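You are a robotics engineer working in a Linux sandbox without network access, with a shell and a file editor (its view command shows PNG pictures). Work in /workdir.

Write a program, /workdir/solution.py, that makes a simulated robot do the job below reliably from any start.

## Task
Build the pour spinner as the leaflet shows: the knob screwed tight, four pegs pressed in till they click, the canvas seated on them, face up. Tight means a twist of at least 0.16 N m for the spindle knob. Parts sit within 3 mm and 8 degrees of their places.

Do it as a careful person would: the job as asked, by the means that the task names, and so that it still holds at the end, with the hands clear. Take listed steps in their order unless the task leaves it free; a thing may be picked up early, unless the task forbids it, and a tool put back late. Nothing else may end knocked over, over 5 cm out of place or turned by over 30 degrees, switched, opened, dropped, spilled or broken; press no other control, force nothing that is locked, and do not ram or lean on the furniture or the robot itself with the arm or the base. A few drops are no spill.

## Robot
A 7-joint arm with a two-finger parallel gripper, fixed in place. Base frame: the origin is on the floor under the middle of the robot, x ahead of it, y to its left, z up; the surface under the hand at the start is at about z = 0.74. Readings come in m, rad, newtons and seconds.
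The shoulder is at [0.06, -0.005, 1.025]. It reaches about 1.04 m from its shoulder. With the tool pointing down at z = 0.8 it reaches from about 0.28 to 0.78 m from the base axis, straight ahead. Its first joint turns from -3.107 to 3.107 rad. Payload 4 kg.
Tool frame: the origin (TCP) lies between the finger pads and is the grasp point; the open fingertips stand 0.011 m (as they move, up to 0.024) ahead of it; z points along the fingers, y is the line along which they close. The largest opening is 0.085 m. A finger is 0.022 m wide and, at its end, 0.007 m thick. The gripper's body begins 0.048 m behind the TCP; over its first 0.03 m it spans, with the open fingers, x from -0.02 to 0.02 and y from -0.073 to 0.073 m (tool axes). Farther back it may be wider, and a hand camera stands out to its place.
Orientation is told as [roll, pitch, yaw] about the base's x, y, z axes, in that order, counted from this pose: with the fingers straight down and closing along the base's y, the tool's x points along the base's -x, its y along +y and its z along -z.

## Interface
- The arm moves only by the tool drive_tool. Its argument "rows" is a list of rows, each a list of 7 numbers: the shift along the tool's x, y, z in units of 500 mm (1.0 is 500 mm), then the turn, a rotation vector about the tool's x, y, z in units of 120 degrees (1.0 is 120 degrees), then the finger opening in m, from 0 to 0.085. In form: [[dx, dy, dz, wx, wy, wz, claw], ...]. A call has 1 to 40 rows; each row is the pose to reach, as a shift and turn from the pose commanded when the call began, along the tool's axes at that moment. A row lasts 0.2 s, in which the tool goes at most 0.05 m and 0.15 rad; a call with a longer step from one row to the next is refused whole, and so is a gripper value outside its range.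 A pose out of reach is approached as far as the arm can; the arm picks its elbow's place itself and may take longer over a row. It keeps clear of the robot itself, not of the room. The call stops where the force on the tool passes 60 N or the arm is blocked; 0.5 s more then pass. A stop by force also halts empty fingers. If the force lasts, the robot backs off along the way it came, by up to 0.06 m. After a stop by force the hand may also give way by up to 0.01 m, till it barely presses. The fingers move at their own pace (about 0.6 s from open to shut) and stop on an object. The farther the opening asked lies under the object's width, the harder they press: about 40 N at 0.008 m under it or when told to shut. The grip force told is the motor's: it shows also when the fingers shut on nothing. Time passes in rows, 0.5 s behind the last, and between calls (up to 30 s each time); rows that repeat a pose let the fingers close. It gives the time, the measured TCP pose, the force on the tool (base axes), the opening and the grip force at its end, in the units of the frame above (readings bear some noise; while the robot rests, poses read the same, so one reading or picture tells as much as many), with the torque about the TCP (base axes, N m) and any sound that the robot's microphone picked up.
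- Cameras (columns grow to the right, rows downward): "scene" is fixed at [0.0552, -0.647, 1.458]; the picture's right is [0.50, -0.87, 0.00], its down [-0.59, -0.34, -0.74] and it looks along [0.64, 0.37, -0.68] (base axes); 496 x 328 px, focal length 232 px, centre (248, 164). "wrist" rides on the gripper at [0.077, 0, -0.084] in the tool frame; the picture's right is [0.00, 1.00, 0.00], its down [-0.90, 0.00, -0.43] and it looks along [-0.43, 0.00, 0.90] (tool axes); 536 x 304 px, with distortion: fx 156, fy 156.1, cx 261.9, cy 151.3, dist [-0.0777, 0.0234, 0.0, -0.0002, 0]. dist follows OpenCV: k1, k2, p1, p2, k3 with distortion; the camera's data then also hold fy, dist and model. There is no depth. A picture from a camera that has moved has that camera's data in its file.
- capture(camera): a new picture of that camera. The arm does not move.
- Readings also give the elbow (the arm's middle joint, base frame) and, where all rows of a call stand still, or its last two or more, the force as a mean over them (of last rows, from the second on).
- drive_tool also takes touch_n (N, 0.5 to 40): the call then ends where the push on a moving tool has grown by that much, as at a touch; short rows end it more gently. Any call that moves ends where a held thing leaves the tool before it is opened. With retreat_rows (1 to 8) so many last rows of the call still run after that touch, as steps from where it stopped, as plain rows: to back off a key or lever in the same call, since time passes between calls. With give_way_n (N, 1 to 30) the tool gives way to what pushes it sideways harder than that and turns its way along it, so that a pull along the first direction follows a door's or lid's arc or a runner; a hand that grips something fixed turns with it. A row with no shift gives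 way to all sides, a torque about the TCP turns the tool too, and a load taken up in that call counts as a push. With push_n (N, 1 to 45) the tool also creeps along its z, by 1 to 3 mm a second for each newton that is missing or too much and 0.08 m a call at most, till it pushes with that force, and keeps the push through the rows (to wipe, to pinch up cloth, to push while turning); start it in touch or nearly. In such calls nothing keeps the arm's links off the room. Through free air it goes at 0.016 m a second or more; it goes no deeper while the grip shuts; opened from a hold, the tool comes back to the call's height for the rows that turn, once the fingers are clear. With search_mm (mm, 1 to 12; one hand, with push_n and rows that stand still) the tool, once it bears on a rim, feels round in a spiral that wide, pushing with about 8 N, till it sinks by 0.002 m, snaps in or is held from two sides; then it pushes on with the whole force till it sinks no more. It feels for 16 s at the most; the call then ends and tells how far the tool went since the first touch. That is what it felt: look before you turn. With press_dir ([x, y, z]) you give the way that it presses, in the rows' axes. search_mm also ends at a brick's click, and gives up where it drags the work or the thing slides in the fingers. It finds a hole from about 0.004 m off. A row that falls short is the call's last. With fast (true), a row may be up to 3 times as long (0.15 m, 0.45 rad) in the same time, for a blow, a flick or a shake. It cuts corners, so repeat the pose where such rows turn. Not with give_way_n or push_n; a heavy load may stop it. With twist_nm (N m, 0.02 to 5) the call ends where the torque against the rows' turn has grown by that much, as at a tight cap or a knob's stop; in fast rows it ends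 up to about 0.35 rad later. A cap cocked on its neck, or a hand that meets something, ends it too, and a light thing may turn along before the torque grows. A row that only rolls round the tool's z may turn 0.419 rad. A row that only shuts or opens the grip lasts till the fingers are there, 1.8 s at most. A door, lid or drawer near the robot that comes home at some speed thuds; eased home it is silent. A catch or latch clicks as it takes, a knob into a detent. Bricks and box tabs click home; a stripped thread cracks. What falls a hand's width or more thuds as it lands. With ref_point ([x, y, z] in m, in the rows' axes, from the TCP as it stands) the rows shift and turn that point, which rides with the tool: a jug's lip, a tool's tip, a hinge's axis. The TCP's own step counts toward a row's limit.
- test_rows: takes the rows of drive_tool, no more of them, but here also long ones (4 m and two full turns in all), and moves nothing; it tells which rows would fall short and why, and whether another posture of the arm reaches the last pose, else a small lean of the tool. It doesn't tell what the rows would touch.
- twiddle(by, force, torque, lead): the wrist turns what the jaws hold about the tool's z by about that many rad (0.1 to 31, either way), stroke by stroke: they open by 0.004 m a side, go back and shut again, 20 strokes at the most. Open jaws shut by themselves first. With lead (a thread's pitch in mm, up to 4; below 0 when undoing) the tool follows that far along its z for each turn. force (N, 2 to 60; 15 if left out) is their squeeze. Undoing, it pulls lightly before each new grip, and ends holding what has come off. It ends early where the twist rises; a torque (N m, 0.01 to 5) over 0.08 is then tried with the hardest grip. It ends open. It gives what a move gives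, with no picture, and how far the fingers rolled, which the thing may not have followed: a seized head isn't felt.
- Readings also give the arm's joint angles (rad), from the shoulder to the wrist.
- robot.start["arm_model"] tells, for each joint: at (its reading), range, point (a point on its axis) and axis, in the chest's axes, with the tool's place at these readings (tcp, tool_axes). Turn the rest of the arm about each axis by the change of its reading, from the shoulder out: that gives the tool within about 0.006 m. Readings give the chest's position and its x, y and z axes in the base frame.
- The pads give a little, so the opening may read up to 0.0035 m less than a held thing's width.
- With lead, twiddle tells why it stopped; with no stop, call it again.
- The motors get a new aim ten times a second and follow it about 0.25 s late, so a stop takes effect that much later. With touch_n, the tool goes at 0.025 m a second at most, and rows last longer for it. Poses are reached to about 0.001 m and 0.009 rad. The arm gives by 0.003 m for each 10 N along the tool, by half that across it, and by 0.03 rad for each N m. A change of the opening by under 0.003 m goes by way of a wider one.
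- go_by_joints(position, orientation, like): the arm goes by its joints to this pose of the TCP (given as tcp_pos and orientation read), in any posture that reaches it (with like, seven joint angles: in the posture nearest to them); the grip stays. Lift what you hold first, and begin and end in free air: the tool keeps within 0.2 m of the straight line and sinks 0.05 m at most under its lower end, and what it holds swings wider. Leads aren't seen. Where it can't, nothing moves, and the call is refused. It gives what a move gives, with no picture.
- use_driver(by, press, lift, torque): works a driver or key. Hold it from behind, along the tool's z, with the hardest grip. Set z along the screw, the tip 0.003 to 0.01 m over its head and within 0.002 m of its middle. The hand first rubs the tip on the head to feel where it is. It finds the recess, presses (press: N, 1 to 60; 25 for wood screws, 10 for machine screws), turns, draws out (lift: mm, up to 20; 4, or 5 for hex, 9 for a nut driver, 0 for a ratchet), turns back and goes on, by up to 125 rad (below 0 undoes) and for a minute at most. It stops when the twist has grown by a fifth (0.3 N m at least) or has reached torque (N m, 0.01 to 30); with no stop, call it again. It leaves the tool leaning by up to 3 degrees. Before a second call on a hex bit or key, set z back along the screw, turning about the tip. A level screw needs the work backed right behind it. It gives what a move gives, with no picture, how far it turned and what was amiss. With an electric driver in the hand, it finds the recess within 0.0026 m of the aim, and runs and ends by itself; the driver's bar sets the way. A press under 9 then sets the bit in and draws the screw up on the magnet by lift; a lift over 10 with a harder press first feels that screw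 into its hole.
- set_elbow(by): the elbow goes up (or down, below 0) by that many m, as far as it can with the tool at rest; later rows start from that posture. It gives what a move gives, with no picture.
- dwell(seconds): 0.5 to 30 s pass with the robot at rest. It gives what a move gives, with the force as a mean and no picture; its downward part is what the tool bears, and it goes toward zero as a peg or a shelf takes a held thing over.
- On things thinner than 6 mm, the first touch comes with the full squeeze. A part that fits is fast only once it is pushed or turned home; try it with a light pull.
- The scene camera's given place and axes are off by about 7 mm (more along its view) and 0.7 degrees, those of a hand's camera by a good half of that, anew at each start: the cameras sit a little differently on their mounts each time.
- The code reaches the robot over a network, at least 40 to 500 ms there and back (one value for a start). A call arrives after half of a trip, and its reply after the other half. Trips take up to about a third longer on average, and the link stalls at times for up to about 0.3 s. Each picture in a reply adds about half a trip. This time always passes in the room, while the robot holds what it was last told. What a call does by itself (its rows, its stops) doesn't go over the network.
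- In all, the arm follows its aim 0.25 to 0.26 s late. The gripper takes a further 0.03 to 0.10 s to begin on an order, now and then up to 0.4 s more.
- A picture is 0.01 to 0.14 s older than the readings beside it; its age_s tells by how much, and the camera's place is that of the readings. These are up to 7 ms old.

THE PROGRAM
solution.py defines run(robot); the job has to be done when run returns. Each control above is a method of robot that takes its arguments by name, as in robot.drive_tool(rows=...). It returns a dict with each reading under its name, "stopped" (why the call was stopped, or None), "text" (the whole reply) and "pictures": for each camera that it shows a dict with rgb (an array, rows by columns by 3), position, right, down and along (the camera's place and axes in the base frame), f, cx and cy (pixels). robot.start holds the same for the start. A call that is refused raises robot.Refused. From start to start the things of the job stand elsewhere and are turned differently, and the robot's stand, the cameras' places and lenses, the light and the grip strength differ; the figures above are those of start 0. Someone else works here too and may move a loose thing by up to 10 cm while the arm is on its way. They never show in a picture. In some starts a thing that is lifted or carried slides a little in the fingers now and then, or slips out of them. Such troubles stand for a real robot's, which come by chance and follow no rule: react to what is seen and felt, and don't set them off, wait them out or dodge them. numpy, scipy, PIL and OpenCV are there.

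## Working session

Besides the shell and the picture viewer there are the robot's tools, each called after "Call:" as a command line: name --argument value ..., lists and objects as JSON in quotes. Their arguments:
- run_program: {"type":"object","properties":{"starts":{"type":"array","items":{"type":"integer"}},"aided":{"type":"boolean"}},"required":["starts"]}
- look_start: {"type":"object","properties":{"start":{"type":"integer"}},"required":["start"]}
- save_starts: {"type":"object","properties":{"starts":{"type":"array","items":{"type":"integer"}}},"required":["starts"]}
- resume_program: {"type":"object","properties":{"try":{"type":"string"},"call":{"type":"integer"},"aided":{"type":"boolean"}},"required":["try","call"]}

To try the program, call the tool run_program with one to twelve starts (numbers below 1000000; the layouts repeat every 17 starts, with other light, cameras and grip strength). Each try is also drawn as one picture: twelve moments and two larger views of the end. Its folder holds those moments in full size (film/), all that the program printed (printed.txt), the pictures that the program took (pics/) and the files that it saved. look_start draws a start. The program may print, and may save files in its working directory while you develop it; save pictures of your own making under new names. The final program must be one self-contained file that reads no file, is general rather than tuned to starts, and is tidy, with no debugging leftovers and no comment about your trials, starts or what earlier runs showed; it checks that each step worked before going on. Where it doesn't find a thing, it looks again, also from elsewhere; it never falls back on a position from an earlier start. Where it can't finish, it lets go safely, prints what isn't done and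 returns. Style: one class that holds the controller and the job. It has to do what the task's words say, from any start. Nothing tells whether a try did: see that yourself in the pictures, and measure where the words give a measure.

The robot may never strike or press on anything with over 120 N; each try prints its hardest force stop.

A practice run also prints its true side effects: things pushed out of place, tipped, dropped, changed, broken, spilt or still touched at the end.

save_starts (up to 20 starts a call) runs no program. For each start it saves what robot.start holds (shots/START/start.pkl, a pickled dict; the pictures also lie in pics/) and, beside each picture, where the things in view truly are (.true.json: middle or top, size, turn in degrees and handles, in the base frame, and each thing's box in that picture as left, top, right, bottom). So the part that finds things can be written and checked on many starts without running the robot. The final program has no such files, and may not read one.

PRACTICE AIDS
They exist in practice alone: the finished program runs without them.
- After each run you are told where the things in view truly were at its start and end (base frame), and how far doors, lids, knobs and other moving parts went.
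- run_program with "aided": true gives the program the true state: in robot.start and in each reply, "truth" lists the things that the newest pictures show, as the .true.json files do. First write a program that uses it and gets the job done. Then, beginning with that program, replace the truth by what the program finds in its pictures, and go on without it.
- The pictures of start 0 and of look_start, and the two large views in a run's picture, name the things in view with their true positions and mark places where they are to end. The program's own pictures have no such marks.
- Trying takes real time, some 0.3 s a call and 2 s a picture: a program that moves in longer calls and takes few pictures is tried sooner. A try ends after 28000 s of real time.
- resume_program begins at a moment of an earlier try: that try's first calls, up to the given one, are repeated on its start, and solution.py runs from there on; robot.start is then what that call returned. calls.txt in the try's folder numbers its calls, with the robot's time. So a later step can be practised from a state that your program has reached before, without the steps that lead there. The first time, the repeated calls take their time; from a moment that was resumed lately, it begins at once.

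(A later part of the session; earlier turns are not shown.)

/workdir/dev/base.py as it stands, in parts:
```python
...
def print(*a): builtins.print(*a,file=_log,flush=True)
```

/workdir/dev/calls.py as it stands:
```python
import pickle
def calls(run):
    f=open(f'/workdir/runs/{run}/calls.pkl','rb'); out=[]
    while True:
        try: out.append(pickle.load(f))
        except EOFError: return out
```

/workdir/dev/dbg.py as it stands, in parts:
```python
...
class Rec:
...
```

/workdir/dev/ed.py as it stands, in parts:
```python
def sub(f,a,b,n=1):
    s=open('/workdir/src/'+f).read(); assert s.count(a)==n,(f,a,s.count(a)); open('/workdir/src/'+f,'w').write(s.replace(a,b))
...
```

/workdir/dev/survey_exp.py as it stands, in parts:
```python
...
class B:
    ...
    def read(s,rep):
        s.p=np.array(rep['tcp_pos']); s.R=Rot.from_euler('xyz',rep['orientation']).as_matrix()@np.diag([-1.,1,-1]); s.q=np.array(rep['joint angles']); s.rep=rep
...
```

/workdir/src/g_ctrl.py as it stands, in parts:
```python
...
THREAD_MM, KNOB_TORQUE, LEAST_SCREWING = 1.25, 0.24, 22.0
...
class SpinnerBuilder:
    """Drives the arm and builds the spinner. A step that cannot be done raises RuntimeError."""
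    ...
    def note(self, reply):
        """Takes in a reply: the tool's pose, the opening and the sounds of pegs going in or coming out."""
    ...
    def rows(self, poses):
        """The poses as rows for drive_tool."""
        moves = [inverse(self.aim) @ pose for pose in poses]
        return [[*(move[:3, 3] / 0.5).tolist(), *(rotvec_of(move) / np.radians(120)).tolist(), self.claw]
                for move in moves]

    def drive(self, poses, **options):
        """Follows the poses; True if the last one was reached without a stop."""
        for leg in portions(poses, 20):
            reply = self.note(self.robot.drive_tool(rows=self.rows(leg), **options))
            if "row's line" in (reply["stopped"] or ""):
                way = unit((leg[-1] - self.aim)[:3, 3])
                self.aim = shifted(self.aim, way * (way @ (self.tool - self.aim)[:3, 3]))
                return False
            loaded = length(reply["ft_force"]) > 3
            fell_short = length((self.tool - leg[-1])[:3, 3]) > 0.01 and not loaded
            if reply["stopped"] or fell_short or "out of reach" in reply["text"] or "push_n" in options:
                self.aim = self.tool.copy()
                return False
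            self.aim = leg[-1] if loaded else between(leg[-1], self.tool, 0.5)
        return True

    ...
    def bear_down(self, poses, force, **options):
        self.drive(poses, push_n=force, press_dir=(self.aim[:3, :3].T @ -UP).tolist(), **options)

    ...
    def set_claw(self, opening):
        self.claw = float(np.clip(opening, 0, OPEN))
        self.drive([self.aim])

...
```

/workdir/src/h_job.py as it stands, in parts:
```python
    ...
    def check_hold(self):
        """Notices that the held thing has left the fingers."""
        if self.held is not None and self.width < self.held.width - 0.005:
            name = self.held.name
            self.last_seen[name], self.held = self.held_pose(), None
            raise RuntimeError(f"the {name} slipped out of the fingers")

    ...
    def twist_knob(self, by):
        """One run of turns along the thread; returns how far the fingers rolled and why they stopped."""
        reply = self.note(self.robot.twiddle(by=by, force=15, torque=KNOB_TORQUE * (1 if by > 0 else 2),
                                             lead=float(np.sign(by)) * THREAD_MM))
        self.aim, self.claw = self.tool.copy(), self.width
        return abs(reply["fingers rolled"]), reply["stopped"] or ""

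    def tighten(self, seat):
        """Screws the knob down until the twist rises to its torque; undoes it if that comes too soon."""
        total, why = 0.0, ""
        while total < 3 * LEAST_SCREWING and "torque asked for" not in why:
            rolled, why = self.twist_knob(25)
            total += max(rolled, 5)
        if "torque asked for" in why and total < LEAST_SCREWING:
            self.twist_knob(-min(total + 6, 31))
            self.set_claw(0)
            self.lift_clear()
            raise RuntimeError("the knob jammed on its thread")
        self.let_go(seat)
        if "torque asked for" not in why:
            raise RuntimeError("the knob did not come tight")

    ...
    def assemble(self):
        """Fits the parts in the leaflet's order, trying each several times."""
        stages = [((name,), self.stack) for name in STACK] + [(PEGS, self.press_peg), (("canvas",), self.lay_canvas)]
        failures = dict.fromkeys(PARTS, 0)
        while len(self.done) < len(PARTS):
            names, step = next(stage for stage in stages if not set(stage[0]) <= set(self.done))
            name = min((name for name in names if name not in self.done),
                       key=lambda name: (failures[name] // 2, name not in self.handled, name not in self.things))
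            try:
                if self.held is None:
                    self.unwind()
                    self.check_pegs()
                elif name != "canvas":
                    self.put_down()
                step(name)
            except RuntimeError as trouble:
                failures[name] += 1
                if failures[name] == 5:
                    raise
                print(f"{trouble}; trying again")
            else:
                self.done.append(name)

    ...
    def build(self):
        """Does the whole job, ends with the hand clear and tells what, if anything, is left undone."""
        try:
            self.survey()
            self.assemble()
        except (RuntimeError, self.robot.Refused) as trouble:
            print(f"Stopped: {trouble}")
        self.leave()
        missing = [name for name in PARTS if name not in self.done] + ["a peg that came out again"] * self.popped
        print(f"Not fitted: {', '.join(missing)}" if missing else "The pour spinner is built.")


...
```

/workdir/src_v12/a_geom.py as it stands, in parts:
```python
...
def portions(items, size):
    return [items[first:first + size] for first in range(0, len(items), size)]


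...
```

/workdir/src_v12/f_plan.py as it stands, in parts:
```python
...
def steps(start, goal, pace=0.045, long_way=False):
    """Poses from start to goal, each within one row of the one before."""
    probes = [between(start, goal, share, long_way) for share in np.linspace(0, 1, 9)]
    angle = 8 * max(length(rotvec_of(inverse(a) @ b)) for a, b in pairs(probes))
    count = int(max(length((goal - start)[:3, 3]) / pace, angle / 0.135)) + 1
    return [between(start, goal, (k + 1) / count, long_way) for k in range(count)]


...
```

```bash
cd /workdir; for d in runs/04[0-9]_* runs/050_*; do [ -f $d/log.txt ] || continue; awk -v d=$d '/== press_peg/{f=1; n=0} /== lay_canvas/{f=0} f&&/touch True z/{t=$4} f&&/feel (True|False)/{n++; c=$4; if(c==last) print d, "try",n, "touch",t, $0; last=c}' last=0 $d/log.txt; done | cut -c6-120; cat runs/04[0-9]_*/log.txt runs/050_*/log.txt | grep -c "push_n.: 15"; python - <<'E'
import sys; sys.path.insert(0,'dev')
from calls import calls
c=calls('050_start302')
print(c[172][2]['text'][-500:])
import collections
cnt=collections.Counter()
for r in ('050_start302','050_start304','050_start296','050_start297'):
  c=calls(r)
  for k,e in enumerate(c):
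    if k and e[1].get('push_n',0)>=15: print(r,k,round(e[2]['time_s']-c[k-1][2]['time_s'],1),e[2]['ft_force'],e[2]['stopped'],e[2].get('the tool went since the first touch'),e[2].get('heard'))
E
```

```text
041_start179 try 1 touch 0.0671   feel True clicks 0 z 0.0598 
042_start222 try 1 touch 0.0671   feel False clicks 0 z 0.0646 
042_start222 try 2 touch 0.0669   feel False clicks 0 z 0.0647 
042_start222 try 1 touch 0.0657   feel False clicks 3 z 0.0611 
042_start222 try 2 touch 0.0651   feel False clicks 3 z 0.0603 
042_start222 try 3 touch 0.0631   feel False clicks 3 z 0.0595 
042_start222 try 4 touch 0.0635   feel True clicks 3 z 0.0552 
042_start233 try 1 touch 0.0676   feel True clicks 3 z 0.0585 
042_start235 try 1 touch 0.0665   feel True clicks 0 z 0.0590 
042_start241 try 1 touch 0.0665   feel False clicks 1 z 0.0619 
047_start260 try 1 touch 0.0661   feel False clicks 2 z 0.0629 
047_start269 try 1 touch 0.0663   feel False clicks 0 z 0.0623 
049_start285 try 1 touch 0.0657   feel True clicks 1 z 0.0593 
049_start286 try 1 touch 0.0662   feel False clicks 1 z 0.0632 
049_start288 try 1 touch 0.0668   feel False clicks 1 z 0.0627 
049_start293 try 1 touch 0.0667   feel False clicks 0 z 0.0635 
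049_start295 try 1 touch 0.0668   feel True clicks 1 z 0.0592 
049_start295 try 2 touch 0.0656   feel True clicks 1 z 0.0590 
050_start296 try 1 touch 0.0671   feel False clicks 3 z 0.0632 
050_start298 try 1 touch 0.0661   feel False clicks 3 z 0.0624 
050_start298 try 2 touch 0.0654   feel False clicks 3 z 0.0621 
050_start299 try 1 touch 0.0645   feel False clicks 1 z 0.0594 
050_start299 try 2 touch 0.0617   feel True clicks 1 z 0.0492 
050_start301 try 1 touch 0.0657   feel False clicks 0 z 0.0615 
050_start302 try 1 touch 0.0652   feel False clicks 1 z 0.0611 
050_start302 try 2 touch 0.0636   feel False clicks 1 z 0.0614 
050_start302 try 3 touch 0.0632   feel False clicks 1 z 0.0610 
050_start302 try 4 touch 0.0628   feel False clicks 1 z 0.0608 
050_start302 try 1 touch 0.0653   feel False clicks 3 z 0.0615 
050_start305 try 1 touch 0.0665   feel False clicks 3 z 0.0629 
050_start305 try 2 touch 0.0645   feel False clicks 3 z 0.0614 
050_start306 try 1 touch 0.0664   feel True clicks 0 z 0.0587 
241
rientation: [-0.002, 0.138, 2.621]
ft_force: [-1.6, 1.5, 8.8]
mean force: [-0.8, 0.21, 7.63]
moment: [0.03, 0.14, 0.01]
grip_width: 0.0096
gripper_force: 29.8
joint angles: [-0.358, 0.618, 0.108, 1.592, -0.077, 0.799, -0.028]
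elbow: [0.2849, -0.0912, 1.3677]
joints allow a turn about the tool's z of: [3.84, -4.014]
the tool went since the first touch: [0.0012, -0.0011, -0.0031]
chest position: [-0.0003, 0.0001, 1.0248]
chest axes: [[1.0, 0.0, 0.0002], [0.0, 1.0, -0.0001], [-0.0002, 0.0001, 1.0]]
050_start302 153 3.4 [-0.1, -0.4, 2.9] stopped in row 2: it sank and bears again, or is held from two sides; the commanded pose is now the measured one [0.0007, -0.0005, -0.0059] snap
050_start302 172 17.2 [-1.6, 1.5, 8.8] None [0.0012, -0.0011, -0.0031] None
050_start302 181 17.2 [-0.5, -0.9, 6.1] None [-0.0012, -0.0008, -0.0012] None
050_start302 189 17.2 [-1.2, -0.9, 9.6] None [-0.0003, 0.0019, -0.0014] None
050_start302 198 17.3 [-3.1, 0.3, 8.5] None [0.0018, -0.0004, -0.0008] None
050_start302 362 9.1 [0.3, 0.3, 1.8] stopped in row 2: it sank and bears again, or is held from two sides; the commanded pose is now the measured one [-0.0013, -0.0013, -0.0088] snap
050_start302 384 5.8 [-1.5, 0.8, 3.0] stopped in row 2: it sank and bears again, or is held from two sides; the commanded pose is now the measured one [0.0018, 0.0019, -0.0084] snap
050_start302 437 17.3 [0.9, 1.9, 8.5] None [0.0011, -0.0009, -0.0029] None
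050_start302 445 3.4 [-1.4, 1.7, 3.1] stopped in row 2: it sank and bears again, or is held from two sides; the commanded pose is now the measured one [0.0002, -0.0003, -0.0059] snap
050_start304 149 4.2 [-0.4, 0.6, 2.0] stopped in row 2: it sank and bears again, or is held from two sides; the commanded pose is now the measured one [0.002, 0.0, -0.0068] snap
050_start304 165 4.0 [0.2, -0.2, 2.5] stopped in row 2: it sank and bears again, or is held from two sides; the commanded pose is now the measured one [0.0009, 0.0004, -0.0054] snap
050_start304 195 3.9 [-0.4, 0.4, 3.4] stopped in row 2: it sank and bears again, or is held from two sides; the commanded pose is now the measured one [0.0011, -0.0004, -0.0057] snap
050_start304 214 5.8 [-0.9, 0.1, 3.4] stopped in row 2: it sank and bears again, or is held from two sides; the commanded pose is now the measured one [0.0013, 0.0013, -0.0089] snap
050_start296 151 3.2 [0.3, 0.9, 3.2] stopped in row 2: it sank and bears again, or is held from two sides; the commanded pose is now the measured one [0.0005, 0.0008, -0.0057] snap
050_start296 169 3.2 [-1.1, 0.1, 1.8] stopped in row 2: it sank and bears again, or is held from two sides; the commanded pose is now the measured one [0.0012, -0.0001, -0.0065] snap
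050_start296 185 3.7 [-0.7, -0.2, 3.0] stopped in row 2: it sank and bears again, or is held from two sides; the commanded pose is now the measured one [0.0017, 0.0005, -0.0061] snap
050_start296 204 17.3 [-3.3, 0.2, 9.7] None [0.0017, 0.001, -0.0025] None
050_start296 213 3.3 [-0.8, 0.4, 4.0] stopped in row 2: it sank and bears again, or is held from two sides; the commanded pose is now the measured one [0.0005, -0.0006, -0.0059] snap
050_start297 153 3.4 [-0.8, 0.8, 3.2] stopped in row 2: it sank and bears again, or is held from two sides; the commanded pose is now the measured one [0.0003, -0.0002, -0.0058] snap
050_start297 185 3.3 [0.0, 0.1, 2.3] stopped in row 2: it sank and bears again, or is held from two sides; the commanded pose is now the measured one [0.0002, -0.0005, -0.0056] snap
050_start297 204 7.8 [1.0, -0.7, 2.6] stopped in row 2: it sank and bears again, or is held from two sides; the commanded pose is now the measured one [-0.0005, 0.0025, -0.0087] snap
050_start297 221 3.4 [-0.9, 0.2, 3.0] stopped in row 2: it sank and bears again, or is held from two sides; the commanded pose is now the measured one [0.0011, 0.0002, -0.0059] snap
```

```bash
cd /workdir; python - <<'E'
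exec(open('/workdir/dev/ed.py').read())
sub('g_ctrl.py','''        for leg in portions(poses, 20):
            reply = self.note(self.robot.drive_tool(rows=self.rows(leg), **options))
''','''        for leg in portions(poses, 20):
            reply = self.note(self.robot.drive_tool(rows=self.rows(steps(self.aim, leg[0]) + leg[1:]), **options))
''')
sub('h_job.py','''            except RuntimeError as trouble:
                failures[name] += 1''','''            except (RuntimeError, self.robot.Refused) as trouble:
                failures[name] += 1''')
E
grep -n "self.drive(" src/*.py | cut -c1-140
cat > /tmp/tail.py <<'E'

def run(robot):
    robot.start.setdefault('arm_model', dict(point=[[0.06, -0.005, 0], [0.06, -0.005, 0]]))
    b = SpinnerBuilder(Rec(robot)); b.claw = 0.0
    def show(t): print(t, b.reply['tcp_pos'], b.reply['ft_force'], b.reply.get('mean force'), b.reply.get('heard'), b.reply['stopped'], b.reply['time_s'], b.reply['text'][-120:].replace('\n','|'))
    show('start')
    if b.width > 0.03:
        b.bear_down([b.aim] * 5, 1); show('ease')
        b.drive([b.aim] * 3); show('rest')
        print(b.twist_knob(25)); show('tw')
    else:
        b.bear_down([b.aim] * 8, 15); show('press')
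        b.bear_down([b.aim] * 5, 1); show('ease')
        b.drive([b.aim] * 3); show('rest')
        b.set_claw(0.03); show('open')
E
dev/mk /tmp/tail.py
```

```text
src/g_ctrl.py:83:        return self.drive(steps(self.aim, goal, pace), **options)
src/g_ctrl.py:99:        self.drive(poses, push_n=force, press_dir=(self.aim[:3, :3].T @ -UP).tolist(), **options)
src/g_ctrl.py:112:        self.drive([self.aim])
src/g_ctrl.py:165:            self.drive(joined([self.aim, *poses[:reached][::-1], start]))
src/g_ctrl.py:186:        reached = self.drive(poses)
src/h_job.py:196:            self.drive(arc[1:], touch_n=6)
2192 solution.py
```

Call:
resume_program --try "050_start300" --call 149 --aided true

```text
start 300: the program ran to its end; ended at 281 s after 3 calls; force stops 0; side effects: none; picture: runs/051_start300/film.png
truly, at the start (base frame, m): ball bearing middle [0.492, -0.127, 0.745], turned -37.0 degrees; hub disc middle [0.616, -0.041, 0.747], turned -166.0 degrees; brass collar middle [0.487, -0.012, 0.745], turned 155.0 degrees; blue spinner arm middle [0.653, -0.176, 0.747], turned 25.0 degrees; orange spinner arm middle [0.533, 0.074, 0.747], turned 149.0 degrees; square canvas middle [0.601, -0.71, 0.788], turned -119.0 degrees; canvas peg middle [0.339, -0.487, 0.767], turned -76.0 degrees; canvas peg middle [0.405, -0.452, 0.767], turned -2.0 degrees; canvas peg middle [0.418, -0.306, 0.767], turned -122.0 degrees; canvas peg middle [0.738, -0.603, 0.767], turned -153.0 degrees; spindle knob middle [0.381, -0.249, 0.749], turned 63.0 degrees; spinner base middle [0.621, -0.37, 0.785], turned -90.0 degrees; peg rack middle [0.606, -0.56, 0.748], turned -90.0 degrees
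truly, at the end (base frame, m): hub disc middle [0.621, -0.37, 0.788], turned 164.0 degrees; brass collar middle [0.621, -0.37, 0.814], turned 125.0 degrees; blue spinner arm middle [0.621, -0.371, 0.802], turned -90.0 degrees; orange spinner arm middle [0.62, -0.371, 0.802], turned -180.0 degrees; square canvas middle [0.601, -0.71, 0.788], turned -119.0 degrees; canvas peg middle [0.405, -0.452, 0.767], turned -2.0 degrees; spindle knob middle [0.621, -0.37, 0.833], turned -93.0 degrees; spinner base middle [0.621, -0.37, 0.785], turned -90.0 degrees; peg rack middle [0.606, -0.56, 0.748], turned -90.0 degrees; pour spinner leaflet middle [0.89, -0.37, 0.873], turned -90.0 degrees; canvas rest middle [0.601, -0.71, 0.76], turned -119.0 degrees
start [0.6212, -0.3704, 0.8522] [-0.1, 1.8, -2.2] None None stopped in row 6: the force on the tool changed by as much as was asked; the commanded pose now lies on the row's line, as far along as the tool got 213.9 on the tool changed by as much as was asked; the commanded pose now lies on the row's line, as far along as the tool got
ease [0.6216, -0.3713, 0.8546] [0.3, 1.1, 1.9] [-0.34, 0.42, 1.17] None None 215.5 .316, -3.316]|chest position: [-0.0001, -0.0001, 1.0248]|chest axes: [[1.0, 0.0, 0.0], [0.0, 1.0, 0.0], [0.0, 0.0, 1.0]]
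rest [0.6215, -0.3711, 0.8544] [0.2, 0.1, 1.6] [0.36, 0.76, 1.5] None None 216.7 .316, -3.316]|chest position: [-0.0001, -0.0001, 1.0248]|chest axes: [[1.0, 0.0, 0.0], [0.0, 1.0, 0.0], [0.0, 0.0, 1.0]]
(15.533, '')
tw [0.6212, -0.3705, 0.8493] [0.4, -0.4, 0.5] [-0.03, -0.2, -0.09] None None 281.2 0001, -0.0001, 1.0248]|chest axes: [[1.0, 0.0, 0.0], [0.0, 1.0, 0.0], [0.0, 0.0, 1.0]]|fingers rolled: 15.533|strokes: 6
```

Call:
resume_program --try "050_start302" --call 171 --aided true

```text
start 302: the program ran to its end; ended at 447 s after 4 calls; force stops 0; side effects: spin peg2 is still touched; picture: runs/052_start302/film.png
truly, at the start (base frame, m): ball bearing middle [0.511, 0.199, 0.745], turned -115.0 degrees; hub disc middle [0.627, 0.242, 0.747], turned -168.0 degrees; brass collar middle [0.356, 0.031, 0.745], turned 11.0 degrees; blue spinner arm middle [0.399, -0.072, 0.747], turned 40.0 degrees; orange spinner arm middle [0.602, 0.003, 0.747], turned 43.0 degrees; square canvas middle [0.685, -0.598, 0.788], turned -84.0 degrees; canvas peg middle [0.485, -0.41, 0.767], turned -102.0 degrees; canvas peg middle [0.635, -0.386, 0.767], turned 58.0 degrees; canvas peg middle [0.67, -0.397, 0.75], turned -86.0 degrees; canvas peg middle [0.451, -0.236, 0.767], turned -29.0 degrees; spindle knob middle [0.749, 0.003, 0.749], turned 178.0 degrees; spinner base middle [0.621, -0.22, 0.785], turned -90.0 degrees
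truly, at the end (base frame, m): hub disc middle [0.621, -0.22, 0.788], turned 146.0 degrees; blue spinner arm middle [0.621, -0.22, 0.802], turned -89.0 degrees; orange spinner arm middle [0.621, -0.22, 0.802], turned 0.0 degrees; square canvas middle [0.685, -0.598, 0.788], turned -84.0 degrees; canvas peg middle [0.485, -0.41, 0.767], turned -102.0 degrees; canvas peg middle [0.545, -0.227, 0.836], turned 58.0 degrees; canvas peg middle [0.67, -0.397, 0.75], turned -86.0 degrees; canvas peg middle [0.622, -0.292, 0.828], turned -29.0 degrees; spindle knob middle [0.621, -0.22, 0.828], turned 169.0 degrees; spinner base middle [0.621, -0.22, 0.785], turned -90.0 degrees; peg rack middle [0.662, -0.45, 0.748], turned -56.0 degrees; pour spinner leaflet middle [0.883, -0.271, 0.873], turned -89.0 degrees; canvas rest middle [0.685, -0.598, 0.76], turned -84.0 degrees
start [0.5482, -0.2231, 0.8784] [0.3, 0.8, 1.0] None None stopped in row 6: the force on the tool changed by as much as was asked; the commanded pose now lies on the row's line, as far along as the tool got 441.2 on the tool changed by as much as was asked; the commanded pose now lies on the row's line, as far along as the tool got
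press [0.5503, -0.2246, 0.8759] [-1.4, 1.2, 14.5] [-0.72, -0.06, 11.78] None None 443.4 |chest position: [-0.0004, 0.0001, 1.0248]|chest axes: [[1.0, 0.0, 0.0003], [0.0, 1.0, -0.0001], [-0.0003, 0.0001, 1.0]]
ease [0.5487, -0.2236, 0.8773] [0.0, -0.6, 1.8] [0.7, -0.15, 4.93] None None 445.1 : [3.84, -4.014]|chest position: [-0.0001, -0.0, 1.0248]|chest axes: [[1.0, 0.0, 0.0], [0.0, 1.0, 0.0], [0.0, 0.0, 1.0]]
rest [0.5483, -0.2236, 0.8774] [0.3, 0.0, 3.1] [0.7, 0.2, 3.1] None None 446.3 : [3.84, -4.014]|chest position: [-0.0001, -0.0, 1.0248]|chest axes: [[1.0, 0.0, 0.0], [0.0, 1.0, 0.0], [0.0, 0.0, 1.0]]
open [0.5476, -0.2234, 0.8759] [0.1, 0.6, 0.0] [0.27, -0.25, 0.77] None None 447.3 : [3.84, -4.014]|chest position: [-0.0001, -0.0, 1.0248]|chest axes: [[1.0, 0.0, 0.0], [0.0, 1.0, 0.0], [0.0, 0.0, 1.0]]
```

```bash
cd /workdir; python - <<'E'
exec(open('/workdir/dev/ed.py').read())
sub('h_job.py','''        total, why = 0.0, ""
        while total < 3 * LEAST_SCREWING and "torque asked for" not in why:
            rolled, why = self.twist_knob(25)
''','''        total, why = 0.0, ""
        self.bear_down([self.aim] * 5, 1)
        while total < 3 * LEAST_SCREWING and "torque asked for" not in why:
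            rolled, why = self.twist_knob(25)
            self.check_hold()
''')
E
grep -n "look v\|== " runs/050_start306/log.txt | tail -6
V=$(grep -A4 "== inspect_rotor" runs/050_start306/log.txt | grep -o "look v[0-9]*" | tail -1 | cut -dv -f2); echo $V
python dev/mkresume.py 050_start306 $V > /tmp/tail.py
cat >> /tmp/tail.py <<'E'
_run = run
def run(robot):
    if robot.start['grip_width'] > 0.05: return _run(robot)
    robot.start.setdefault('arm_model', dict(point=[[0.06, -0.005, 0], [0.06, -0.005, 0]]))
    b = SpinnerBuilder(Rec(robot)); b.claw = 0.0
    def show(t): print(t, b.reply['tcp_pos'], b.reply['ft_force'], b.reply.get('mean force'), b.reply['moment'], b.reply.get('heard'), b.reply['time_s'])
    show('start')
    b.bear_down([b.aim] * 5, 1); show('ease')
    print(b.twist_knob(25)); show('tw')
E
dev/mk /tmp/tail.py
```

```text
437:== inspect_rotor  #251
439:  look v45 #253 
442:== turn_rotor  #253
452:== inspect_rotor  #261
454:  look v46 #263 
459:  look v47 #265 
46
2209 solution.py
call 263
```

Call:
resume_program --try "049_start288" --call 134 --aided true

```text
start 288: the program ran to its end; ended at 275 s after 2 calls; force stops 0; side effects: none; picture: runs/053_start288/film.png
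truly, at the start (base frame, m): ball bearing middle [0.689, 0.08, 0.745], turned 143.0 degrees; hub disc middle [0.769, -0.018, 0.747], turned 65.0 degrees; brass collar middle [0.547, 0.107, 0.745], turned 163.0 degrees; blue spinner arm middle [0.406, 0.018, 0.747], turned -144.0 degrees; orange spinner arm middle [0.79, 0.272, 0.747], turned 174.0 degrees; square canvas middle [0.716, -0.541, 0.788], turned -107.0 degrees; canvas peg middle [0.429, -0.427, 0.767], turned -124.0 degrees; canvas peg middle [0.393, -0.295, 0.767], turned -152.0 degrees; canvas peg middle [0.503, -0.167, 0.767], turned 156.0 degrees; canvas peg middle [0.485, -0.281, 0.767], turned -166.0 degrees; spindle knob middle [0.553, 0.022, 0.749], turned -95.0 degrees; spinner base middle [0.671, -0.22, 0.785], turned -90.0 degrees; peg rack middle [0.656, -0.41, 0.748], turned -90.0 degrees
truly, at the end (base frame, m): hub disc middle [0.671, -0.221, 0.788], turned 50.0 degrees; brass collar middle [0.671, -0.22, 0.814], turned 132.0 degrees; blue spinner arm middle [0.671, -0.221, 0.802], turned 90.0 degrees; orange spinner arm middle [0.671, -0.221, 0.802], turned -180.0 degrees; square canvas middle [0.716, -0.541, 0.788], turned -107.0 degrees; canvas peg middle [0.429, -0.427, 0.767], turned -124.0 degrees; canvas peg middle [0.393, -0.295, 0.767], turned -152.0 degrees; canvas peg middle [0.503, -0.167, 0.767], turned 156.0 degrees; canvas peg middle [0.485, -0.281, 0.767], turned -166.0 degrees; spindle knob middle [0.671, -0.22, 0.833], turned 69.0 degrees; spinner base middle [0.671, -0.22, 0.785], turned -90.0 degrees; peg rack middle [0.656, -0.41, 0.748], turned -90.0 degrees; pour spinner leaflet middle [0.932, -0.203, 0.873], turned -87.0 degrees; canvas rest middle [0.716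, -0.541, 0.76], turned -107.0 degrees
start [0.6707, -0.2203, 0.853] [-1.5, 1.6, -2.8] None [0.06, -0.03, -0.01] None 210.6
ease [0.6702, -0.2204, 0.854] [-0.8, -0.6, -0.5] [0.03, 0.5, 0.87] [-0.01, 0.01, 0.02] None 212.1
(15.708, '')
tw [0.6708, -0.2202, 0.8494] [0.4, -0.6, 0.3] [-0.18, 0.03, -0.12] [-0.01, 0.0, 0.01] None 275.1
```

Call:
resume_program --try "050_start306" --call 263 --aided true

```text
start 306: the program ran to its end; ended at 726 s after 45 calls; force stops 0; side effects: none; picture: runs/054_start306/film.png
truly, at the start (base frame, m): ball bearing middle [0.501, 0.108, 0.745], turned -154.0 degrees; hub disc middle [0.684, -0.111, 0.747], turned -69.0 degrees; brass collar middle [0.331, -0.234, 0.745], turned 91.0 degrees; blue spinner arm middle [0.771, 0.033, 0.747], turned -102.0 degrees; orange spinner arm middle [0.519, -0.042, 0.747], turned 103.0 degrees; square canvas middle [0.719, -0.624, 0.788], turned -89.0 degrees; canvas peg middle [0.486, -0.575, 0.767], turned -162.0 degrees; canvas peg middle [0.371, -0.54, 0.75], turned 111.0 degrees; canvas peg middle [0.388, -0.355, 0.767], turned 135.0 degrees; canvas peg middle [0.451, -0.349, 0.767], turned -141.0 degrees; spindle knob middle [0.654, 0.019, 0.749], turned 99.0 degrees; peg rack middle [0.475, -0.498, 0.748], turned -91.0 degrees
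truly, at the end (base frame, m): blue spinner arm middle [0.621, -0.32, 0.802], turned 91.0 degrees; orange spinner arm middle [0.621, -0.32, 0.802], turned -180.0 degrees; square canvas middle [0.621, -0.32, 0.854], turned -44.0 degrees; spinner base middle [0.621, -0.32, 0.785], turned -90.0 degrees; pour spinner leaflet middle [0.874, -0.291, 0.873], turned -91.0 degrees; peg rack middle [0.477, -0.499, 0.748], turned -90.0 degrees; canvas rest middle [0.719, -0.624, 0.76], turned -89.0 degrees
The pour spinner is built.
```

```bash
cd /workdir; cut -c1-230 runs/054_start306/log.txt | tail -50
```

```text
    #9 drive 2  [0.6127, -0.5259, 0.8199] F [-0.3, 0.4, -0.7] [0.04, -0.05, 0.01] w 0.0453 t 656.6  
    #10 drive 1  [0.6287, -0.5431, 0.8072] F [0.0, 0.5, -1.1] [-0.02, -0.02, 0.01] w 0.0453 t 657.6  
    #11 drive 1  [0.6286, -0.543, 0.8077] F [-0.3, 0.3, 0.1] [0.01, 0.01, 0.02] w 0.0453 t 658.5  
    #12 drive 13 {'touch_n': 4} [0.6441, -0.558, 0.796] F [0.1, -0.3, 0.6] [0.01, -0.01, -0.02] w 0.0453 t 661.8  
  touch False 
    #13 drive 3  [0.6422, -0.5503, 0.8122] F [1.6, -0.4, 0.6] [-0.01, 0.02, -0.02] w 0.0453 t 663.1  
    #14 drive 1  [0.6418, -0.5508, 0.8117] F [0.1, 0.0, -0.2] [0.06, 0.07, 0.02] w 0.0114 t 664.5  
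    #15 drive 3  [0.6417, -0.5506, 0.8526] F [0.4, 0.2, -1.0] [0.05, 0.04, -0.01] w 0.0114 t 665.8  
  grasp True w 0.0114 
    #16 drive 4  [0.6035, -0.4842, 0.9135] F [0.0, -0.7, -0.2] [0.05, 0.07, 0.02] w 0.0114 t 667.5  
    #17 drive 4  [0.5273, -0.351, 0.9148] F [0.1, -0.1, -1.7] [0.0, 0.11, 0.02] w 0.0114 t 669.2  
    #18 drive 2  [0.5099, -0.319, 0.8832] F [0.8, 0.3, -1.4] [0.06, 0.09, 0.01] w 0.0114 t 670.5  
    #19 drive 2  [0.5104, -0.321, 0.8699] F [0.5, 0.4, -0.5] [-0.02, 0.06, 0.0] w 0.0114 t 671.8  
    #20 drive 1  [0.5088, -0.3203, 0.8698] F [-0.3, -0.6, -0.8] [0.02, 0.08, 0.02] w 0.0114 t 672.7  
    #21 drive 8 {'touch_n': 2.5} [0.5086, -0.32, 0.8542] F [0.2, 0.4, -0.1] [0.01, 0.04, 0.01] w 0.0114 t 675.0  
  touch False z 0.1050 
    #22 drive 1  [0.5086, -0.3198, 0.8543] F [-0.9, 0.0, -0.2] [-0.01, 0.02, 0.0] w 0.0509 t 676.3  
    #23 drive 3  [0.4577, -0.314, 0.854] F [0.3, 0.4, 0.7] [0.02, -0.01, 0.03] w 0.0509 t 677.7  
  let go tilt 0 
    #24 drive 4  [0.4608, -0.3141, 0.9613] F [-0.5, 0.6, 1.0] [-0.03, 0.02, 0.0] w 0.0853 t 679.5  
    #25 drive 4  [0.476, -0.3127, 0.9624] F [-0.1, 0.6, 0.8] [-0.02, 0.03, -0.01] w 0.0853 t 681.0  
    #26 drive 5  [0.4897, -0.3121, 0.9619] F [0.3, 0.1, -0.7] [-0.01, -0.02, -0.02] w 0.0853 t 682.7  
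    #27 drive 4  [0.5022, -0.3123, 0.9616] F [0.0, 0.4, 0.7] [-0.01, -0.02, -0.02] w 0.0853 t 685.0  
    #28 drive 4  [0.516, -0.3113, 0.9601] F [0.0, -0.4, 1.2] [0.01, 0.01, 0.01] w 0.0853 t 686.6  
    #29 drive 4  [0.5297, -0.3096, 0.9613] F [-0.2, -0.1, 0.4] [0.02, -0.01, -0.04] w 0.0853 t 688.2  
    #30 drive 5  [0.5429, -0.3085, 0.9621] F [-0.4, -0.1, -0.3] [0.01, -0.02, -0.04] w 0.0853 t 691.4  {'out of reach, approached as far as the arm can': 'row 5 (row 5: joint 7 at its end (1 is at the shoulder); short by 0.001 m a
    #31 drive 20  [0.4747, -0.3137, 0.9611] F [0.2, 0.0, -0.8] [0.0, -0.03, 0.01] w 0.0853 t 696.1  
    #32 drive 8  [0.4596, -0.3153, 0.8533] F [-0.1, 0.3, 0.0] [0.01, 0.04, -0.02] w 0.0853 t 698.6  
== by_joints  #32
    #33 drive 5  [0.4606, -0.3129, 1.0219] F [0.2, -0.3, -0.1] [0.01, 0.0, -0.02] w 0.0853 t 700.3  
    #34 go_by 0 {'position': [0.5949620121990138, -0.30554931212824055, 1.0205000000000002], 'orientation': [0.0, 0.0, 2.6227089050542403], 'like': [-0.5188837485355531, 0.6, 0.0, 1.3, 0.0, 1.6084130469768367, -1.665334536937735e-
    #35 drive 2  [0.5947, -0.3053, 0.9618] F [0.5, 0.0, 0.6] [-0.02, 0.01, 0.04] w 0.0853 t 707.7  
  look v3 #36 
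  spindle sup 0.30/882 [ 0.621  -0.3204] tray true [0.621, -0.32, 0.785] err [ 0.  -0.4  0. ] tilt 0.0/0 
  seated True off [ 1.  -1.5  1. ] canvas true [0.622, -0.322, 0.854] err [ 0.   0.1 -0. ] tilt 0.3/0 yawerr -0.1 
== nudge_canvas  #36
    #37 drive 5  [0.692, -0.3893, 0.9108] F [0.5, -0.2, -0.5] [0.04, 0.06, 0.05] w 0.0 t 710.2  
    #38 drive 20 {'touch_n': 3} [0.6913, -0.3893, 0.8713] F [0.3, 0.6, 0.4] [0.02, 0.01, -0.02] w 0.0 t 714.9  
  touch False 
    #39 drive 1  [0.6913, -0.3893, 0.8714] F [0.6, 0.1, -0.3] [-0.06, -0.05, 0.0] w 0.0 t 715.9  
    #40 drive 7 {'touch_n': 2.5} [0.6801, -0.3802, 0.8713] F [0.1, 0.3, -0.8] [-0.04, 0.0, 0.0] w 0.0 t 718.0  
  touch False 
    #41 drive 2  [0.6905, -0.3898, 0.8726] F [-0.4, 0.3, -1.3] [0.01, 0.01, 0.02] w 0.0 t 719.8  
    #42 drive 3  [0.691, -0.3896, 0.9131] F [-0.1, 0.5, -0.6] [0.03, 0.03, 0.02] w 0.0 t 721.2  
    #43 drive 5  [0.5942, -0.3046, 0.9615] F [-0.2, -0.3, 0.8] [0.0, 0.0, -0.01] w 0.0853 t 723.2  
  look v4 #44 
  spindle sup 0.29/882 [ 0.621  -0.3204] tray true [0.621, -0.32, 0.785] err [ 0.  -0.4  0. ] tilt 0.0/0 
  seated True off [-0.7  0.4  1. ] canvas true [0.621, -0.32, 0.854] err [-0.7 -0.   0. ] tilt 0.4/0 yawerr -0.1 
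    #45 drive 5  [0.5952, -0.3056, 1.0403] F [1.3, -0.7, -0.7] [-0.01, 0.01, 0.02] w 0.0853 t 725.7  
PRINT The pour spinner is built.
```

```bash
cd /workdir; awk 'length>120' src/*.py; dev/mk clean; rm -rf src_v13; cp -r src src_v13; cp solution.py /tmp/clean_v13.py; python -m pyflakes solution.py 2>&1 | head; python -c "import solution; print('ok')"; grep -n "open(\|pickle\|truth\|LOG" solution.py | head
```

```text
2108 solution.py
python3.13: No module named pyflakes
ok
```

Call:
run_program --starts '[308,309,310,311,312,313,314,315,316,317,318,319]' --aided false

```text
start 308: the program ran to its end; ended at 1045 s after 468 calls; force stops 0; side effects: none; picture: runs/055_start308/film.png
truly, at the start (base frame, m): ball bearing middle [0.65, -0.036, 0.745], turned -69.0 degrees; hub disc middle [0.49, -0.119, 0.747], turned 169.0 degrees; brass collar middle [0.774, -0.036, 0.745], turned -5.0 degrees; blue spinner arm middle [0.626, -0.121, 0.747], turned 24.0 degrees; orange spinner arm middle [0.709, 0.178, 0.747], turned -119.0 degrees; square canvas middle [0.596, -0.685, 0.788], turned -103.0 degrees; canvas peg middle [0.715, -0.558, 0.767], turned -69.0 degrees; canvas peg middle [0.438, -0.473, 0.767], turned 22.0 degrees; canvas peg middle [0.431, -0.289, 0.767], turned -28.0 degrees; canvas peg middle [0.479, -0.553, 0.767], turned -116.0 degrees; spindle knob middle [0.5, -0.032, 0.749], turned 26.0 degrees; spinner base middle [0.671, -0.32, 0.785], turned -90.0 degrees
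truly, at the end (base frame, m): blue spinner arm middle [0.671, -0.32, 0.802], turned -88.0 degrees; orange spinner arm middle [0.671, -0.32, 0.802], turned -178.0 degrees; square canvas middle [0.672, -0.321, 0.853], turned -134.0 degrees; spinner base middle [0.671, -0.32, 0.785], turned -90.0 degrees; peg rack middle [0.656, -0.51, 0.748], turned -90.0 degrees; pour spinner leaflet middle [0.936, -0.333, 0.873], turned -90.0 degrees
the hub slipped out of the fingers; trying again
the orange arm slipped out of the fingers; trying again
the peg 2 slipped out of the fingers; trying again
the peg 4 slipped out of the fingers; trying again
the peg 4 slipped out of the fingers; trying again
The pour spinner is built.

start 309: the program ran to its end; ended at 1243 s after 547 calls; force stops 0; side effects: none; picture: runs/055_start309/film.png
truly, at the start (base frame, m): ball bearing middle [0.738, 0.089, 0.745], turned -31.0 degrees; hub disc middle [0.659, 0.054, 0.747], turned -111.0 degrees; brass collar middle [0.497, -0.188, 0.745], turned 148.0 degrees; blue spinner arm middle [0.511, -0.061, 0.747], turned -47.0 degrees; orange spinner arm middle [0.68, -0.151, 0.747], turned -150.0 degrees; square canvas middle [0.693, -0.736, 0.788], turned -88.0 degrees; canvas peg middle [0.443, -0.493, 0.767], turned -70.0 degrees; canvas peg middle [0.432, -0.444, 0.767], turned 71.0 degrees; canvas peg middle [0.419, -0.569, 0.767], turned 69.0 degrees; canvas peg middle [0.721, -0.62, 0.767], turned 159.0 degrees; spindle knob middle [0.662, -0.054, 0.749], turned -112.0 degrees; blue squeeze bottle middle [0.906, -0.01, 0.819], turned -90.0 degrees; spinner base middle [0.621, -0.37, 0.785], turned -90.0 degrees
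truly, at the end (base frame, m): square canvas middle [0.622, -0.37, 0.853], turned -136.0 degrees; spinner base middle [0.621, -0.37, 0.785], turned -90.0 degrees; peg rack middle [0.606, -0.56, 0.748], turned -90.0 degrees; pour spinner leaflet middle [0.893, -0.33, 0.873], turned -91.0 degrees
the bearing slipped out of the fingers; trying again
the peg 3 slipped out of the fingers; trying again
The pour spinner is built.

start 310: the program ran to its end; ended at 640 s after 271 calls; force stops 0; side effects: none; picture: runs/055_start310/film.png
truly, at the start (base frame, m): hub disc middle [0.653, -0.128, 0.747], turned -88.0 degrees; brass collar middle [0.575, 0.015, 0.745], turned -152.0 degrees; blue spinner arm middle [0.612, -0.048, 0.747], turned 169.0 degrees; orange spinner arm middle [0.426, -0.119, 0.747], turned 63.0 degrees; square canvas middle [0.636, -0.603, 0.788], turned -94.0 degrees; canvas peg middle [0.421, -0.517, 0.767], turned 179.0 degrees; canvas peg middle [0.398, -0.288, 0.767], turned -52.0 degrees; canvas peg middle [0.365, -0.414, 0.767], turned -97.0 degrees; canvas peg middle [0.598, -0.483, 0.767], turned -55.0 degrees; spinner base middle [0.621, -0.32, 0.785], turned -90.0 degrees
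truly, at the end (base frame, m): blue spinner arm middle [0.621, -0.32, 0.802], turned 88.0 degrees; orange spinner arm middle [0.621, -0.32, 0.802], turned -1.0 degrees; square canvas middle [0.621, -0.32, 0.854], turned -137.0 degrees; spinner base middle [0.621, -0.32, 0.785], turned -90.0 degrees; pour spinner leaflet middle [0.873, -0.26, 0.873], turned -87.0 degrees; peg rack middle [0.606, -0.51, 0.748], turned -90.0 degrees; canvas rest middle [0.636, -0.603, 0.76], turned -94.0 degrees
The pour spinner is built.

start 311: the program ran to its end; ended at 823 s after 331 calls; force stops 0; side effects: none; picture: runs/055_start311/film.png
truly, at the start (base frame, m): ball bearing middle [0.593, 0.428, 0.745], turned 144.0 degrees; hub disc middle [0.685, 0.263, 0.747], turned -155.0 degrees; brass collar middle [0.367, 0.07, 0.745], turned 21.0 degrees; blue spinner arm middle [0.62, 0.119, 0.747], turned -7.0 degrees; orange spinner arm middle [0.5, 0.288, 0.747], turned 14.0 degrees; square canvas middle [0.743, -0.432, 0.788], turned -76.0 degrees; canvas peg middle [0.649, -0.251, 0.75], turned 151.0 degrees; canvas peg middle [0.55, -0.372, 0.767], turned -34.0 degrees; canvas peg middle [0.761, -0.242, 0.767], turned -59.0 degrees; canvas peg middle [0.425, -0.102, 0.767], turned -39.0 degrees; spindle knob middle [0.425, 0.128, 0.749], turned -161.0 degrees
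truly, at the end (base frame, m): hub disc middle [0.621, -0.07, 0.788], turned 167.0 degrees; blue spinner arm middle [0.621, -0.07, 0.802], turned -89.0 degrees; orange spinner arm middle [0.621, -0.07, 0.802], turned 2.0 degrees; square canvas middle [0.623, -0.07, 0.854], turned -133.0 degrees; spinner base middle [0.621, -0.07, 0.785], turned -90.0 degrees; pour spinner leaflet middle [0.895, -0.06, 0.873], turned -91.0 degrees; peg rack middle [0.6, -0.3, 0.748], turned -86.0 degrees
the bearing slipped out of the fingers; trying again
The pour spinner is built.

start 312: the program ran to its end; ended at 755 s after 330 calls; force stops 0; side effects: none; picture: runs/055_start312/film.png
truly, at the start (base frame, m): ball bearing middle [0.768, -0.074, 0.745], turned -6.0 degrees; hub disc middle [0.769, 0.061, 0.747], turned -68.0 degrees; brass collar middle [0.76, -0.15, 0.745], turned 5.0 degrees; blue spinner arm middle [0.653, -0.069, 0.747], turned 70.0 degrees; orange spinner arm middle [0.41, -0.253, 0.747], turned 142.0 degrees; square canvas middle [0.61, -0.654, 0.788], turned -89.0 degrees; canvas peg middle [0.571, -0.493, 0.767], turned -89.0 degrees; canvas peg middle [0.49, -0.402, 0.767], turned -164.0 degrees; canvas peg middle [0.465, -0.504, 0.767], turned 69.0 degrees; canvas peg middle [0.674, -0.482, 0.75], turned 26.0 degrees; spindle knob middle [0.566, -0.003, 0.749], turned 25.0 degrees; spinner base middle [0.671, -0.32, 0.785], turned -90.0 degrees
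truly, at the end (base frame, m): blue spinner arm middle [0.671, -0.32, 0.802], turned -90.0 degrees; orange spinner arm middle [0.671, -0.32, 0.802], turned -178.0 degrees; square canvas middle [0.671, -0.321, 0.854], turned -134.0 degrees; spinner base middle [0.671, -0.32, 0.785], turned -90.0 degrees; pour spinner leaflet middle [0.938, -0.413, 0.873], turned -89.0 degrees; peg rack middle [0.708, -0.547, 0.748], turned -113.0 degrees
The pour spinner is built.

start 313: the program ran to its end; ended at 669 s after 289 calls; force stops 0; side effects: none; picture: runs/055_start313/film.png
truly, at the start (base frame, m): ball bearing middle [0.891, 0.057, 0.745], turned -1.0 degrees; hub disc middle [0.443, 0.219, 0.747], turned -23.0 degrees; brass collar middle [0.539, 0.002, 0.745], turned 11.0 degrees; blue spinner arm middle [0.344, 0.122, 0.747], turned -107.0 degrees; orange spinner arm middle [0.552, 0.092, 0.747], turned -27.0 degrees; square canvas middle [0.639, -0.496, 0.788], turned -74.0 degrees; canvas peg middle [0.42, -0.295, 0.767], turned 78.0 degrees; canvas peg middle [0.438, -0.196, 0.767], turned -10.0 degrees; canvas peg middle [0.428, -0.241, 0.767], turned 1.0 degrees; canvas peg middle [0.377, -0.249, 0.767], turned 109.0 degrees; spindle knob middle [0.63, 0.292, 0.749], turned 32.0 degrees; peg rack middle [0.606, -0.36, 0.748], turned -90.0 degrees; spinner base middle [0.621, -0.17, 0.785], turned -90.0 degrees; canvas rest middle [0.639, -0.496, 0.76], turned -74.0 degrees
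truly, at the end (base frame, m): blue spinner arm middle [0.621, -0.17, 0.802], turned 90.0 degrees; orange spinner arm middle [0.621, -0.171, 0.802], turned 0.0 degrees; square canvas middle [0.621, -0.17, 0.854], turned -135.0 degrees; spinner base middle [0.621, -0.17, 0.785], turned -90.0 degrees; peg rack middle [0.606, -0.36, 0.748], turned -90.0 degrees; pour spinner leaflet middle [0.87, -0.276, 0.873], turned -91.0 degrees; canvas rest middle [0.639, -0.496, 0.76], turned -74.0 degrees
The pour spinner is built.

start 314: the program ran to its end; ended at 669 s after 256 calls; force stops 0; side effects: none; picture: runs/055_start314/film.png
truly, at the start (base frame, m): ball bearing middle [0.427, -0.212, 0.745], turned 37.0 degrees; hub disc middle [0.712, 0.097, 0.747], turned 175.0 degrees; brass collar middle [0.629, 0.062, 0.745], turned -35.0 degrees; blue spinner arm middle [0.498, 0.085, 0.747], turned -23.0 degrees; orange spinner arm middle [0.463, -0.056, 0.747], turned -38.0 degrees; square canvas middle [0.636, -0.703, 0.788], turned -86.0 degrees; canvas peg middle [0.449, -0.486, 0.767], turned -115.0 degrees; canvas peg middle [0.545, -0.582, 0.767], turned 103.0 degrees; canvas peg middle [0.369, -0.288, 0.767], turned -104.0 degrees; canvas peg middle [0.746, -0.499, 0.767], turned -133.0 degrees; spindle knob middle [0.712, -0.003, 0.749], turned -10.0 degrees; spout ring middle [0.572, 0.513, 0.753], turned -65.0 degrees
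truly, at the end (base frame, m): blue spinner arm middle [0.621, -0.32, 0.802], turned -95.0 degrees; orange spinner arm middle [0.621, -0.32, 0.802], turned -3.0 degrees; square canvas middle [0.622, -0.32, 0.854], turned -139.0 degrees; spinner base middle [0.621, -0.32, 0.785], turned -90.0 degrees; pour spinner leaflet middle [0.881, -0.257, 0.873], turned -90.0 degrees; peg rack middle [0.606, -0.51, 0.748], turned -90.0 degrees
The pour spinner is built.

start 315: the program ran to its end; ended at 750 s after 328 calls; force stops 0; side effects: none; picture: runs/055_start315/film.png
truly, at the start (base frame, m): ball bearing middle [0.394, -0.194, 0.745], turned -40.0 degrees; hub disc middle [0.571, 0.075, 0.747], turned -136.0 degrees; brass collar middle [0.704, -0.04, 0.745], turned 85.0 degrees; blue spinner arm middle [0.587, -0.095, 0.747], turned -3.0 degrees; orange spinner arm middle [0.385, 0.007, 0.747], turned 81.0 degrees; square canvas middle [0.598, -0.578, 0.788], turned -79.0 degrees; canvas peg middle [0.408, -0.544, 0.767], turned -18.0 degrees; canvas peg middle [0.448, -0.193, 0.767], turned 86.0 degrees; canvas peg middle [0.353, -0.39, 0.767], turned 64.0 degrees; canvas peg middle [0.729, -0.528, 0.767], turned -147.0 degrees; spindle knob middle [0.593, -0.003, 0.749], turned 165.0 degrees; spinner base middle [0.621, -0.27, 0.785], turned -90.0 degrees; peg rack middle [0.606, -0.46, 0.748], turned -90.0 degrees; pour spinner leaflet middle [0.892, -0.332, 0.873], turned -91.0 degrees
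truly, at the end (base frame, m): blue spinner arm middle [0.621, -0.27, 0.802], turned -89.0 degrees; orange spinner arm middle [0.621, -0.27, 0.802], turned 1.0 degrees; square canvas middle [0.621, -0.27, 0.854], turned -134.0 degrees; canvas peg middle [0.619, -0.2, 0.828], turned 23.0 degrees; spinner base middle [0.621, -0.27, 0.785], turned -90.0 degrees; peg rack middle [0.606, -0.46, 0.748], turned -90.0 degrees; pour spinner leaflet middle [0.892, -0.332, 0.873], turned -91.0 degrees; canvas rest middle [0.598, -0.578, 0.76], turned -79.0 degrees
the peg 3 slipped out of the fingers; trying again
the peg 4 slipped out of the fingers; trying again
The pour spinner is built.

start 316: the program ran to its end; ended at 670 s after 275 calls; force stops 0; side effects: none; picture: runs/055_start316/film.png
truly, at the start (base frame, m): ball bearing middle [0.475, 0.1, 0.745], turned 141.0 degrees; hub disc middle [0.583, 0.269, 0.747], turned -112.0 degrees; brass collar middle [0.44, 0.292, 0.745], turned 116.0 degrees; blue spinner arm middle [0.652, 0.144, 0.747], turned -8.0 degrees; orange spinner arm middle [0.728, 0.219, 0.747], turned -167.0 degrees; square canvas middle [0.564, -0.44, 0.788], turned -72.0 degrees; canvas peg middle [0.747, -0.264, 0.767], turned -42.0 degrees; canvas peg middle [0.824, -0.312, 0.767], turned 143.0 degrees; canvas peg middle [0.694, -0.319, 0.767], turned 169.0 degrees; canvas peg middle [0.454, -0.199, 0.767], turned 131.0 degrees; spindle knob middle [0.47, 0.186, 0.749], turned 72.0 degrees; spinner base middle [0.621, -0.07, 0.785], turned -90.0 degrees
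truly, at the end (base frame, m): hub disc middle [0.621, -0.07, 0.788], turned -155.0 degrees; blue spinner arm middle [0.621, -0.07, 0.802], turned -86.0 degrees; orange spinner arm middle [0.621, -0.07, 0.802], turned -176.0 degrees; square canvas middle [0.621, -0.071, 0.854], turned -130.0 degrees; canvas peg middle [0.626, -0.141, 0.828], turned -43.0 degrees; canvas peg middle [0.55, -0.076, 0.828], turned 157.0 degrees; spinner base middle [0.621, -0.07, 0.785], turned -90.0 degrees; peg rack middle [0.606, -0.26, 0.748], turned -90.0 degrees; pour spinner leaflet middle [0.882, -0.063, 0.873], turned -89.0 degrees
The pour spinner is built.

start 317: the program ran to its end; ended at 793 s after 305 calls; force stops 0; side effects: none; picture: runs/055_start317/film.png
truly, at the start (base frame, m): ball bearing middle [0.492, -0.127, 0.745], turned -37.0 degrees; hub disc middle [0.616, -0.041, 0.747], turned -166.0 degrees; brass collar middle [0.487, -0.012, 0.745], turned 155.0 degrees; blue spinner arm middle [0.653, -0.176, 0.747], turned 25.0 degrees; orange spinner arm middle [0.533, 0.074, 0.747], turned 149.0 degrees; square canvas middle [0.601, -0.71, 0.788], turned -119.0 degrees; canvas peg middle [0.339, -0.487, 0.767], turned -76.0 degrees; canvas peg middle [0.405, -0.452, 0.767], turned -2.0 degrees; canvas peg middle [0.418, -0.306, 0.767], turned -122.0 degrees; canvas peg middle [0.738, -0.603, 0.767], turned -153.0 degrees; spindle knob middle [0.381, -0.249, 0.749], turned 63.0 degrees
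truly, at the end (base frame, m): blue spinner arm middle [0.621, -0.37, 0.802], turned -90.0 degrees; orange spinner arm middle [0.621, -0.37, 0.802], turned 179.0 degrees; square canvas middle [0.622, -0.37, 0.854], turned -135.0 degrees; spinner base middle [0.621, -0.37, 0.785], turned -90.0 degrees; peg rack middle [0.606, -0.56, 0.748], turned -90.0 degrees; pour spinner leaflet middle [0.89, -0.37, 0.873], turned -90.0 degrees
The pour spinner is built.

start 318: the program ran to its end; ended at 699 s after 307 calls; force stops 0; side effects: none; picture: runs/055_start318/film.png
truly, at the start (base frame, m): ball bearing middle [0.756, -0.001, 0.745], turned 88.0 degrees; hub disc middle [0.715, -0.087, 0.747], turned -143.0 degrees; brass collar middle [0.6, -0.135, 0.745], turned 56.0 degrees; blue spinner arm middle [0.428, -0.157, 0.747], turned 71.0 degrees; orange spinner arm middle [0.602, 0.016, 0.747], turned -116.0 degrees; square canvas middle [0.781, -0.654, 0.788], turned -100.0 degrees; canvas peg middle [0.485, -0.355, 0.767], turned 164.0 degrees; canvas peg middle [0.463, -0.289, 0.767], turned -70.0 degrees; canvas peg middle [0.433, -0.484, 0.767], turned 26.0 degrees; canvas peg middle [0.722, -0.538, 0.774], turned -92.0 degrees; spindle knob middle [0.672, 0.188, 0.749], turned -172.0 degrees; spout ring middle [0.622, 0.513, 0.753], turned -65.0 degrees
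truly, at the end (base frame, m): blue spinner arm middle [0.671, -0.32, 0.802], turned 90.0 degrees; orange spinner arm middle [0.671, -0.32, 0.802], turned -179.0 degrees; square canvas middle [0.671, -0.32, 0.855], turned -44.0 degrees; spinner base middle [0.671, -0.32, 0.785], turned -90.0 degrees; pour spinner leaflet middle [0.939, -0.296, 0.873], turned -89.0 degrees; peg rack middle [0.647, -0.536, 0.748], turned -92.0 degrees
The pour spinner is built.

start 319: the program ran to its end; ended at 728 s after 306 calls; force stops 0; side effects: none; picture: runs/055_start319/film.png
truly, at the start (base frame, m): ball bearing middle [0.511, 0.199, 0.745], turned -115.0 degrees; hub disc middle [0.627, 0.242, 0.747], turned -168.0 degrees; brass collar middle [0.356, 0.031, 0.745], turned 12.0 degrees; blue spinner arm middle [0.399, -0.072, 0.747], turned 40.0 degrees; orange spinner arm middle [0.602, 0.003, 0.747], turned 43.0 degrees; square canvas middle [0.685, -0.598, 0.788], turned -84.0 degrees; canvas peg middle [0.485, -0.41, 0.767], turned -102.0 degrees; canvas peg middle [0.635, -0.386, 0.767], turned 58.0 degrees; canvas peg middle [0.67, -0.397, 0.75], turned -86.0 degrees; canvas peg middle [0.451, -0.236, 0.767], turned -29.0 degrees; spindle knob middle [0.749, 0.003, 0.749], turned 178.0 degrees; spinner base middle [0.621, -0.22, 0.785], turned -90.0 degrees
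truly, at the end (base frame, m): orange spinner arm middle [0.621, -0.22, 0.802], turned -2.0 degrees; square canvas middle [0.622, -0.221, 0.853], turned -136.0 degrees; spinner base middle [0.621, -0.22, 0.785], turned -90.0 degrees; pour spinner leaflet middle [0.883, -0.271, 0.873], turned -89.0 degrees; peg rack middle [0.662, -0.45, 0.748], turned -56.0 degrees
The pour spinner is built.
```

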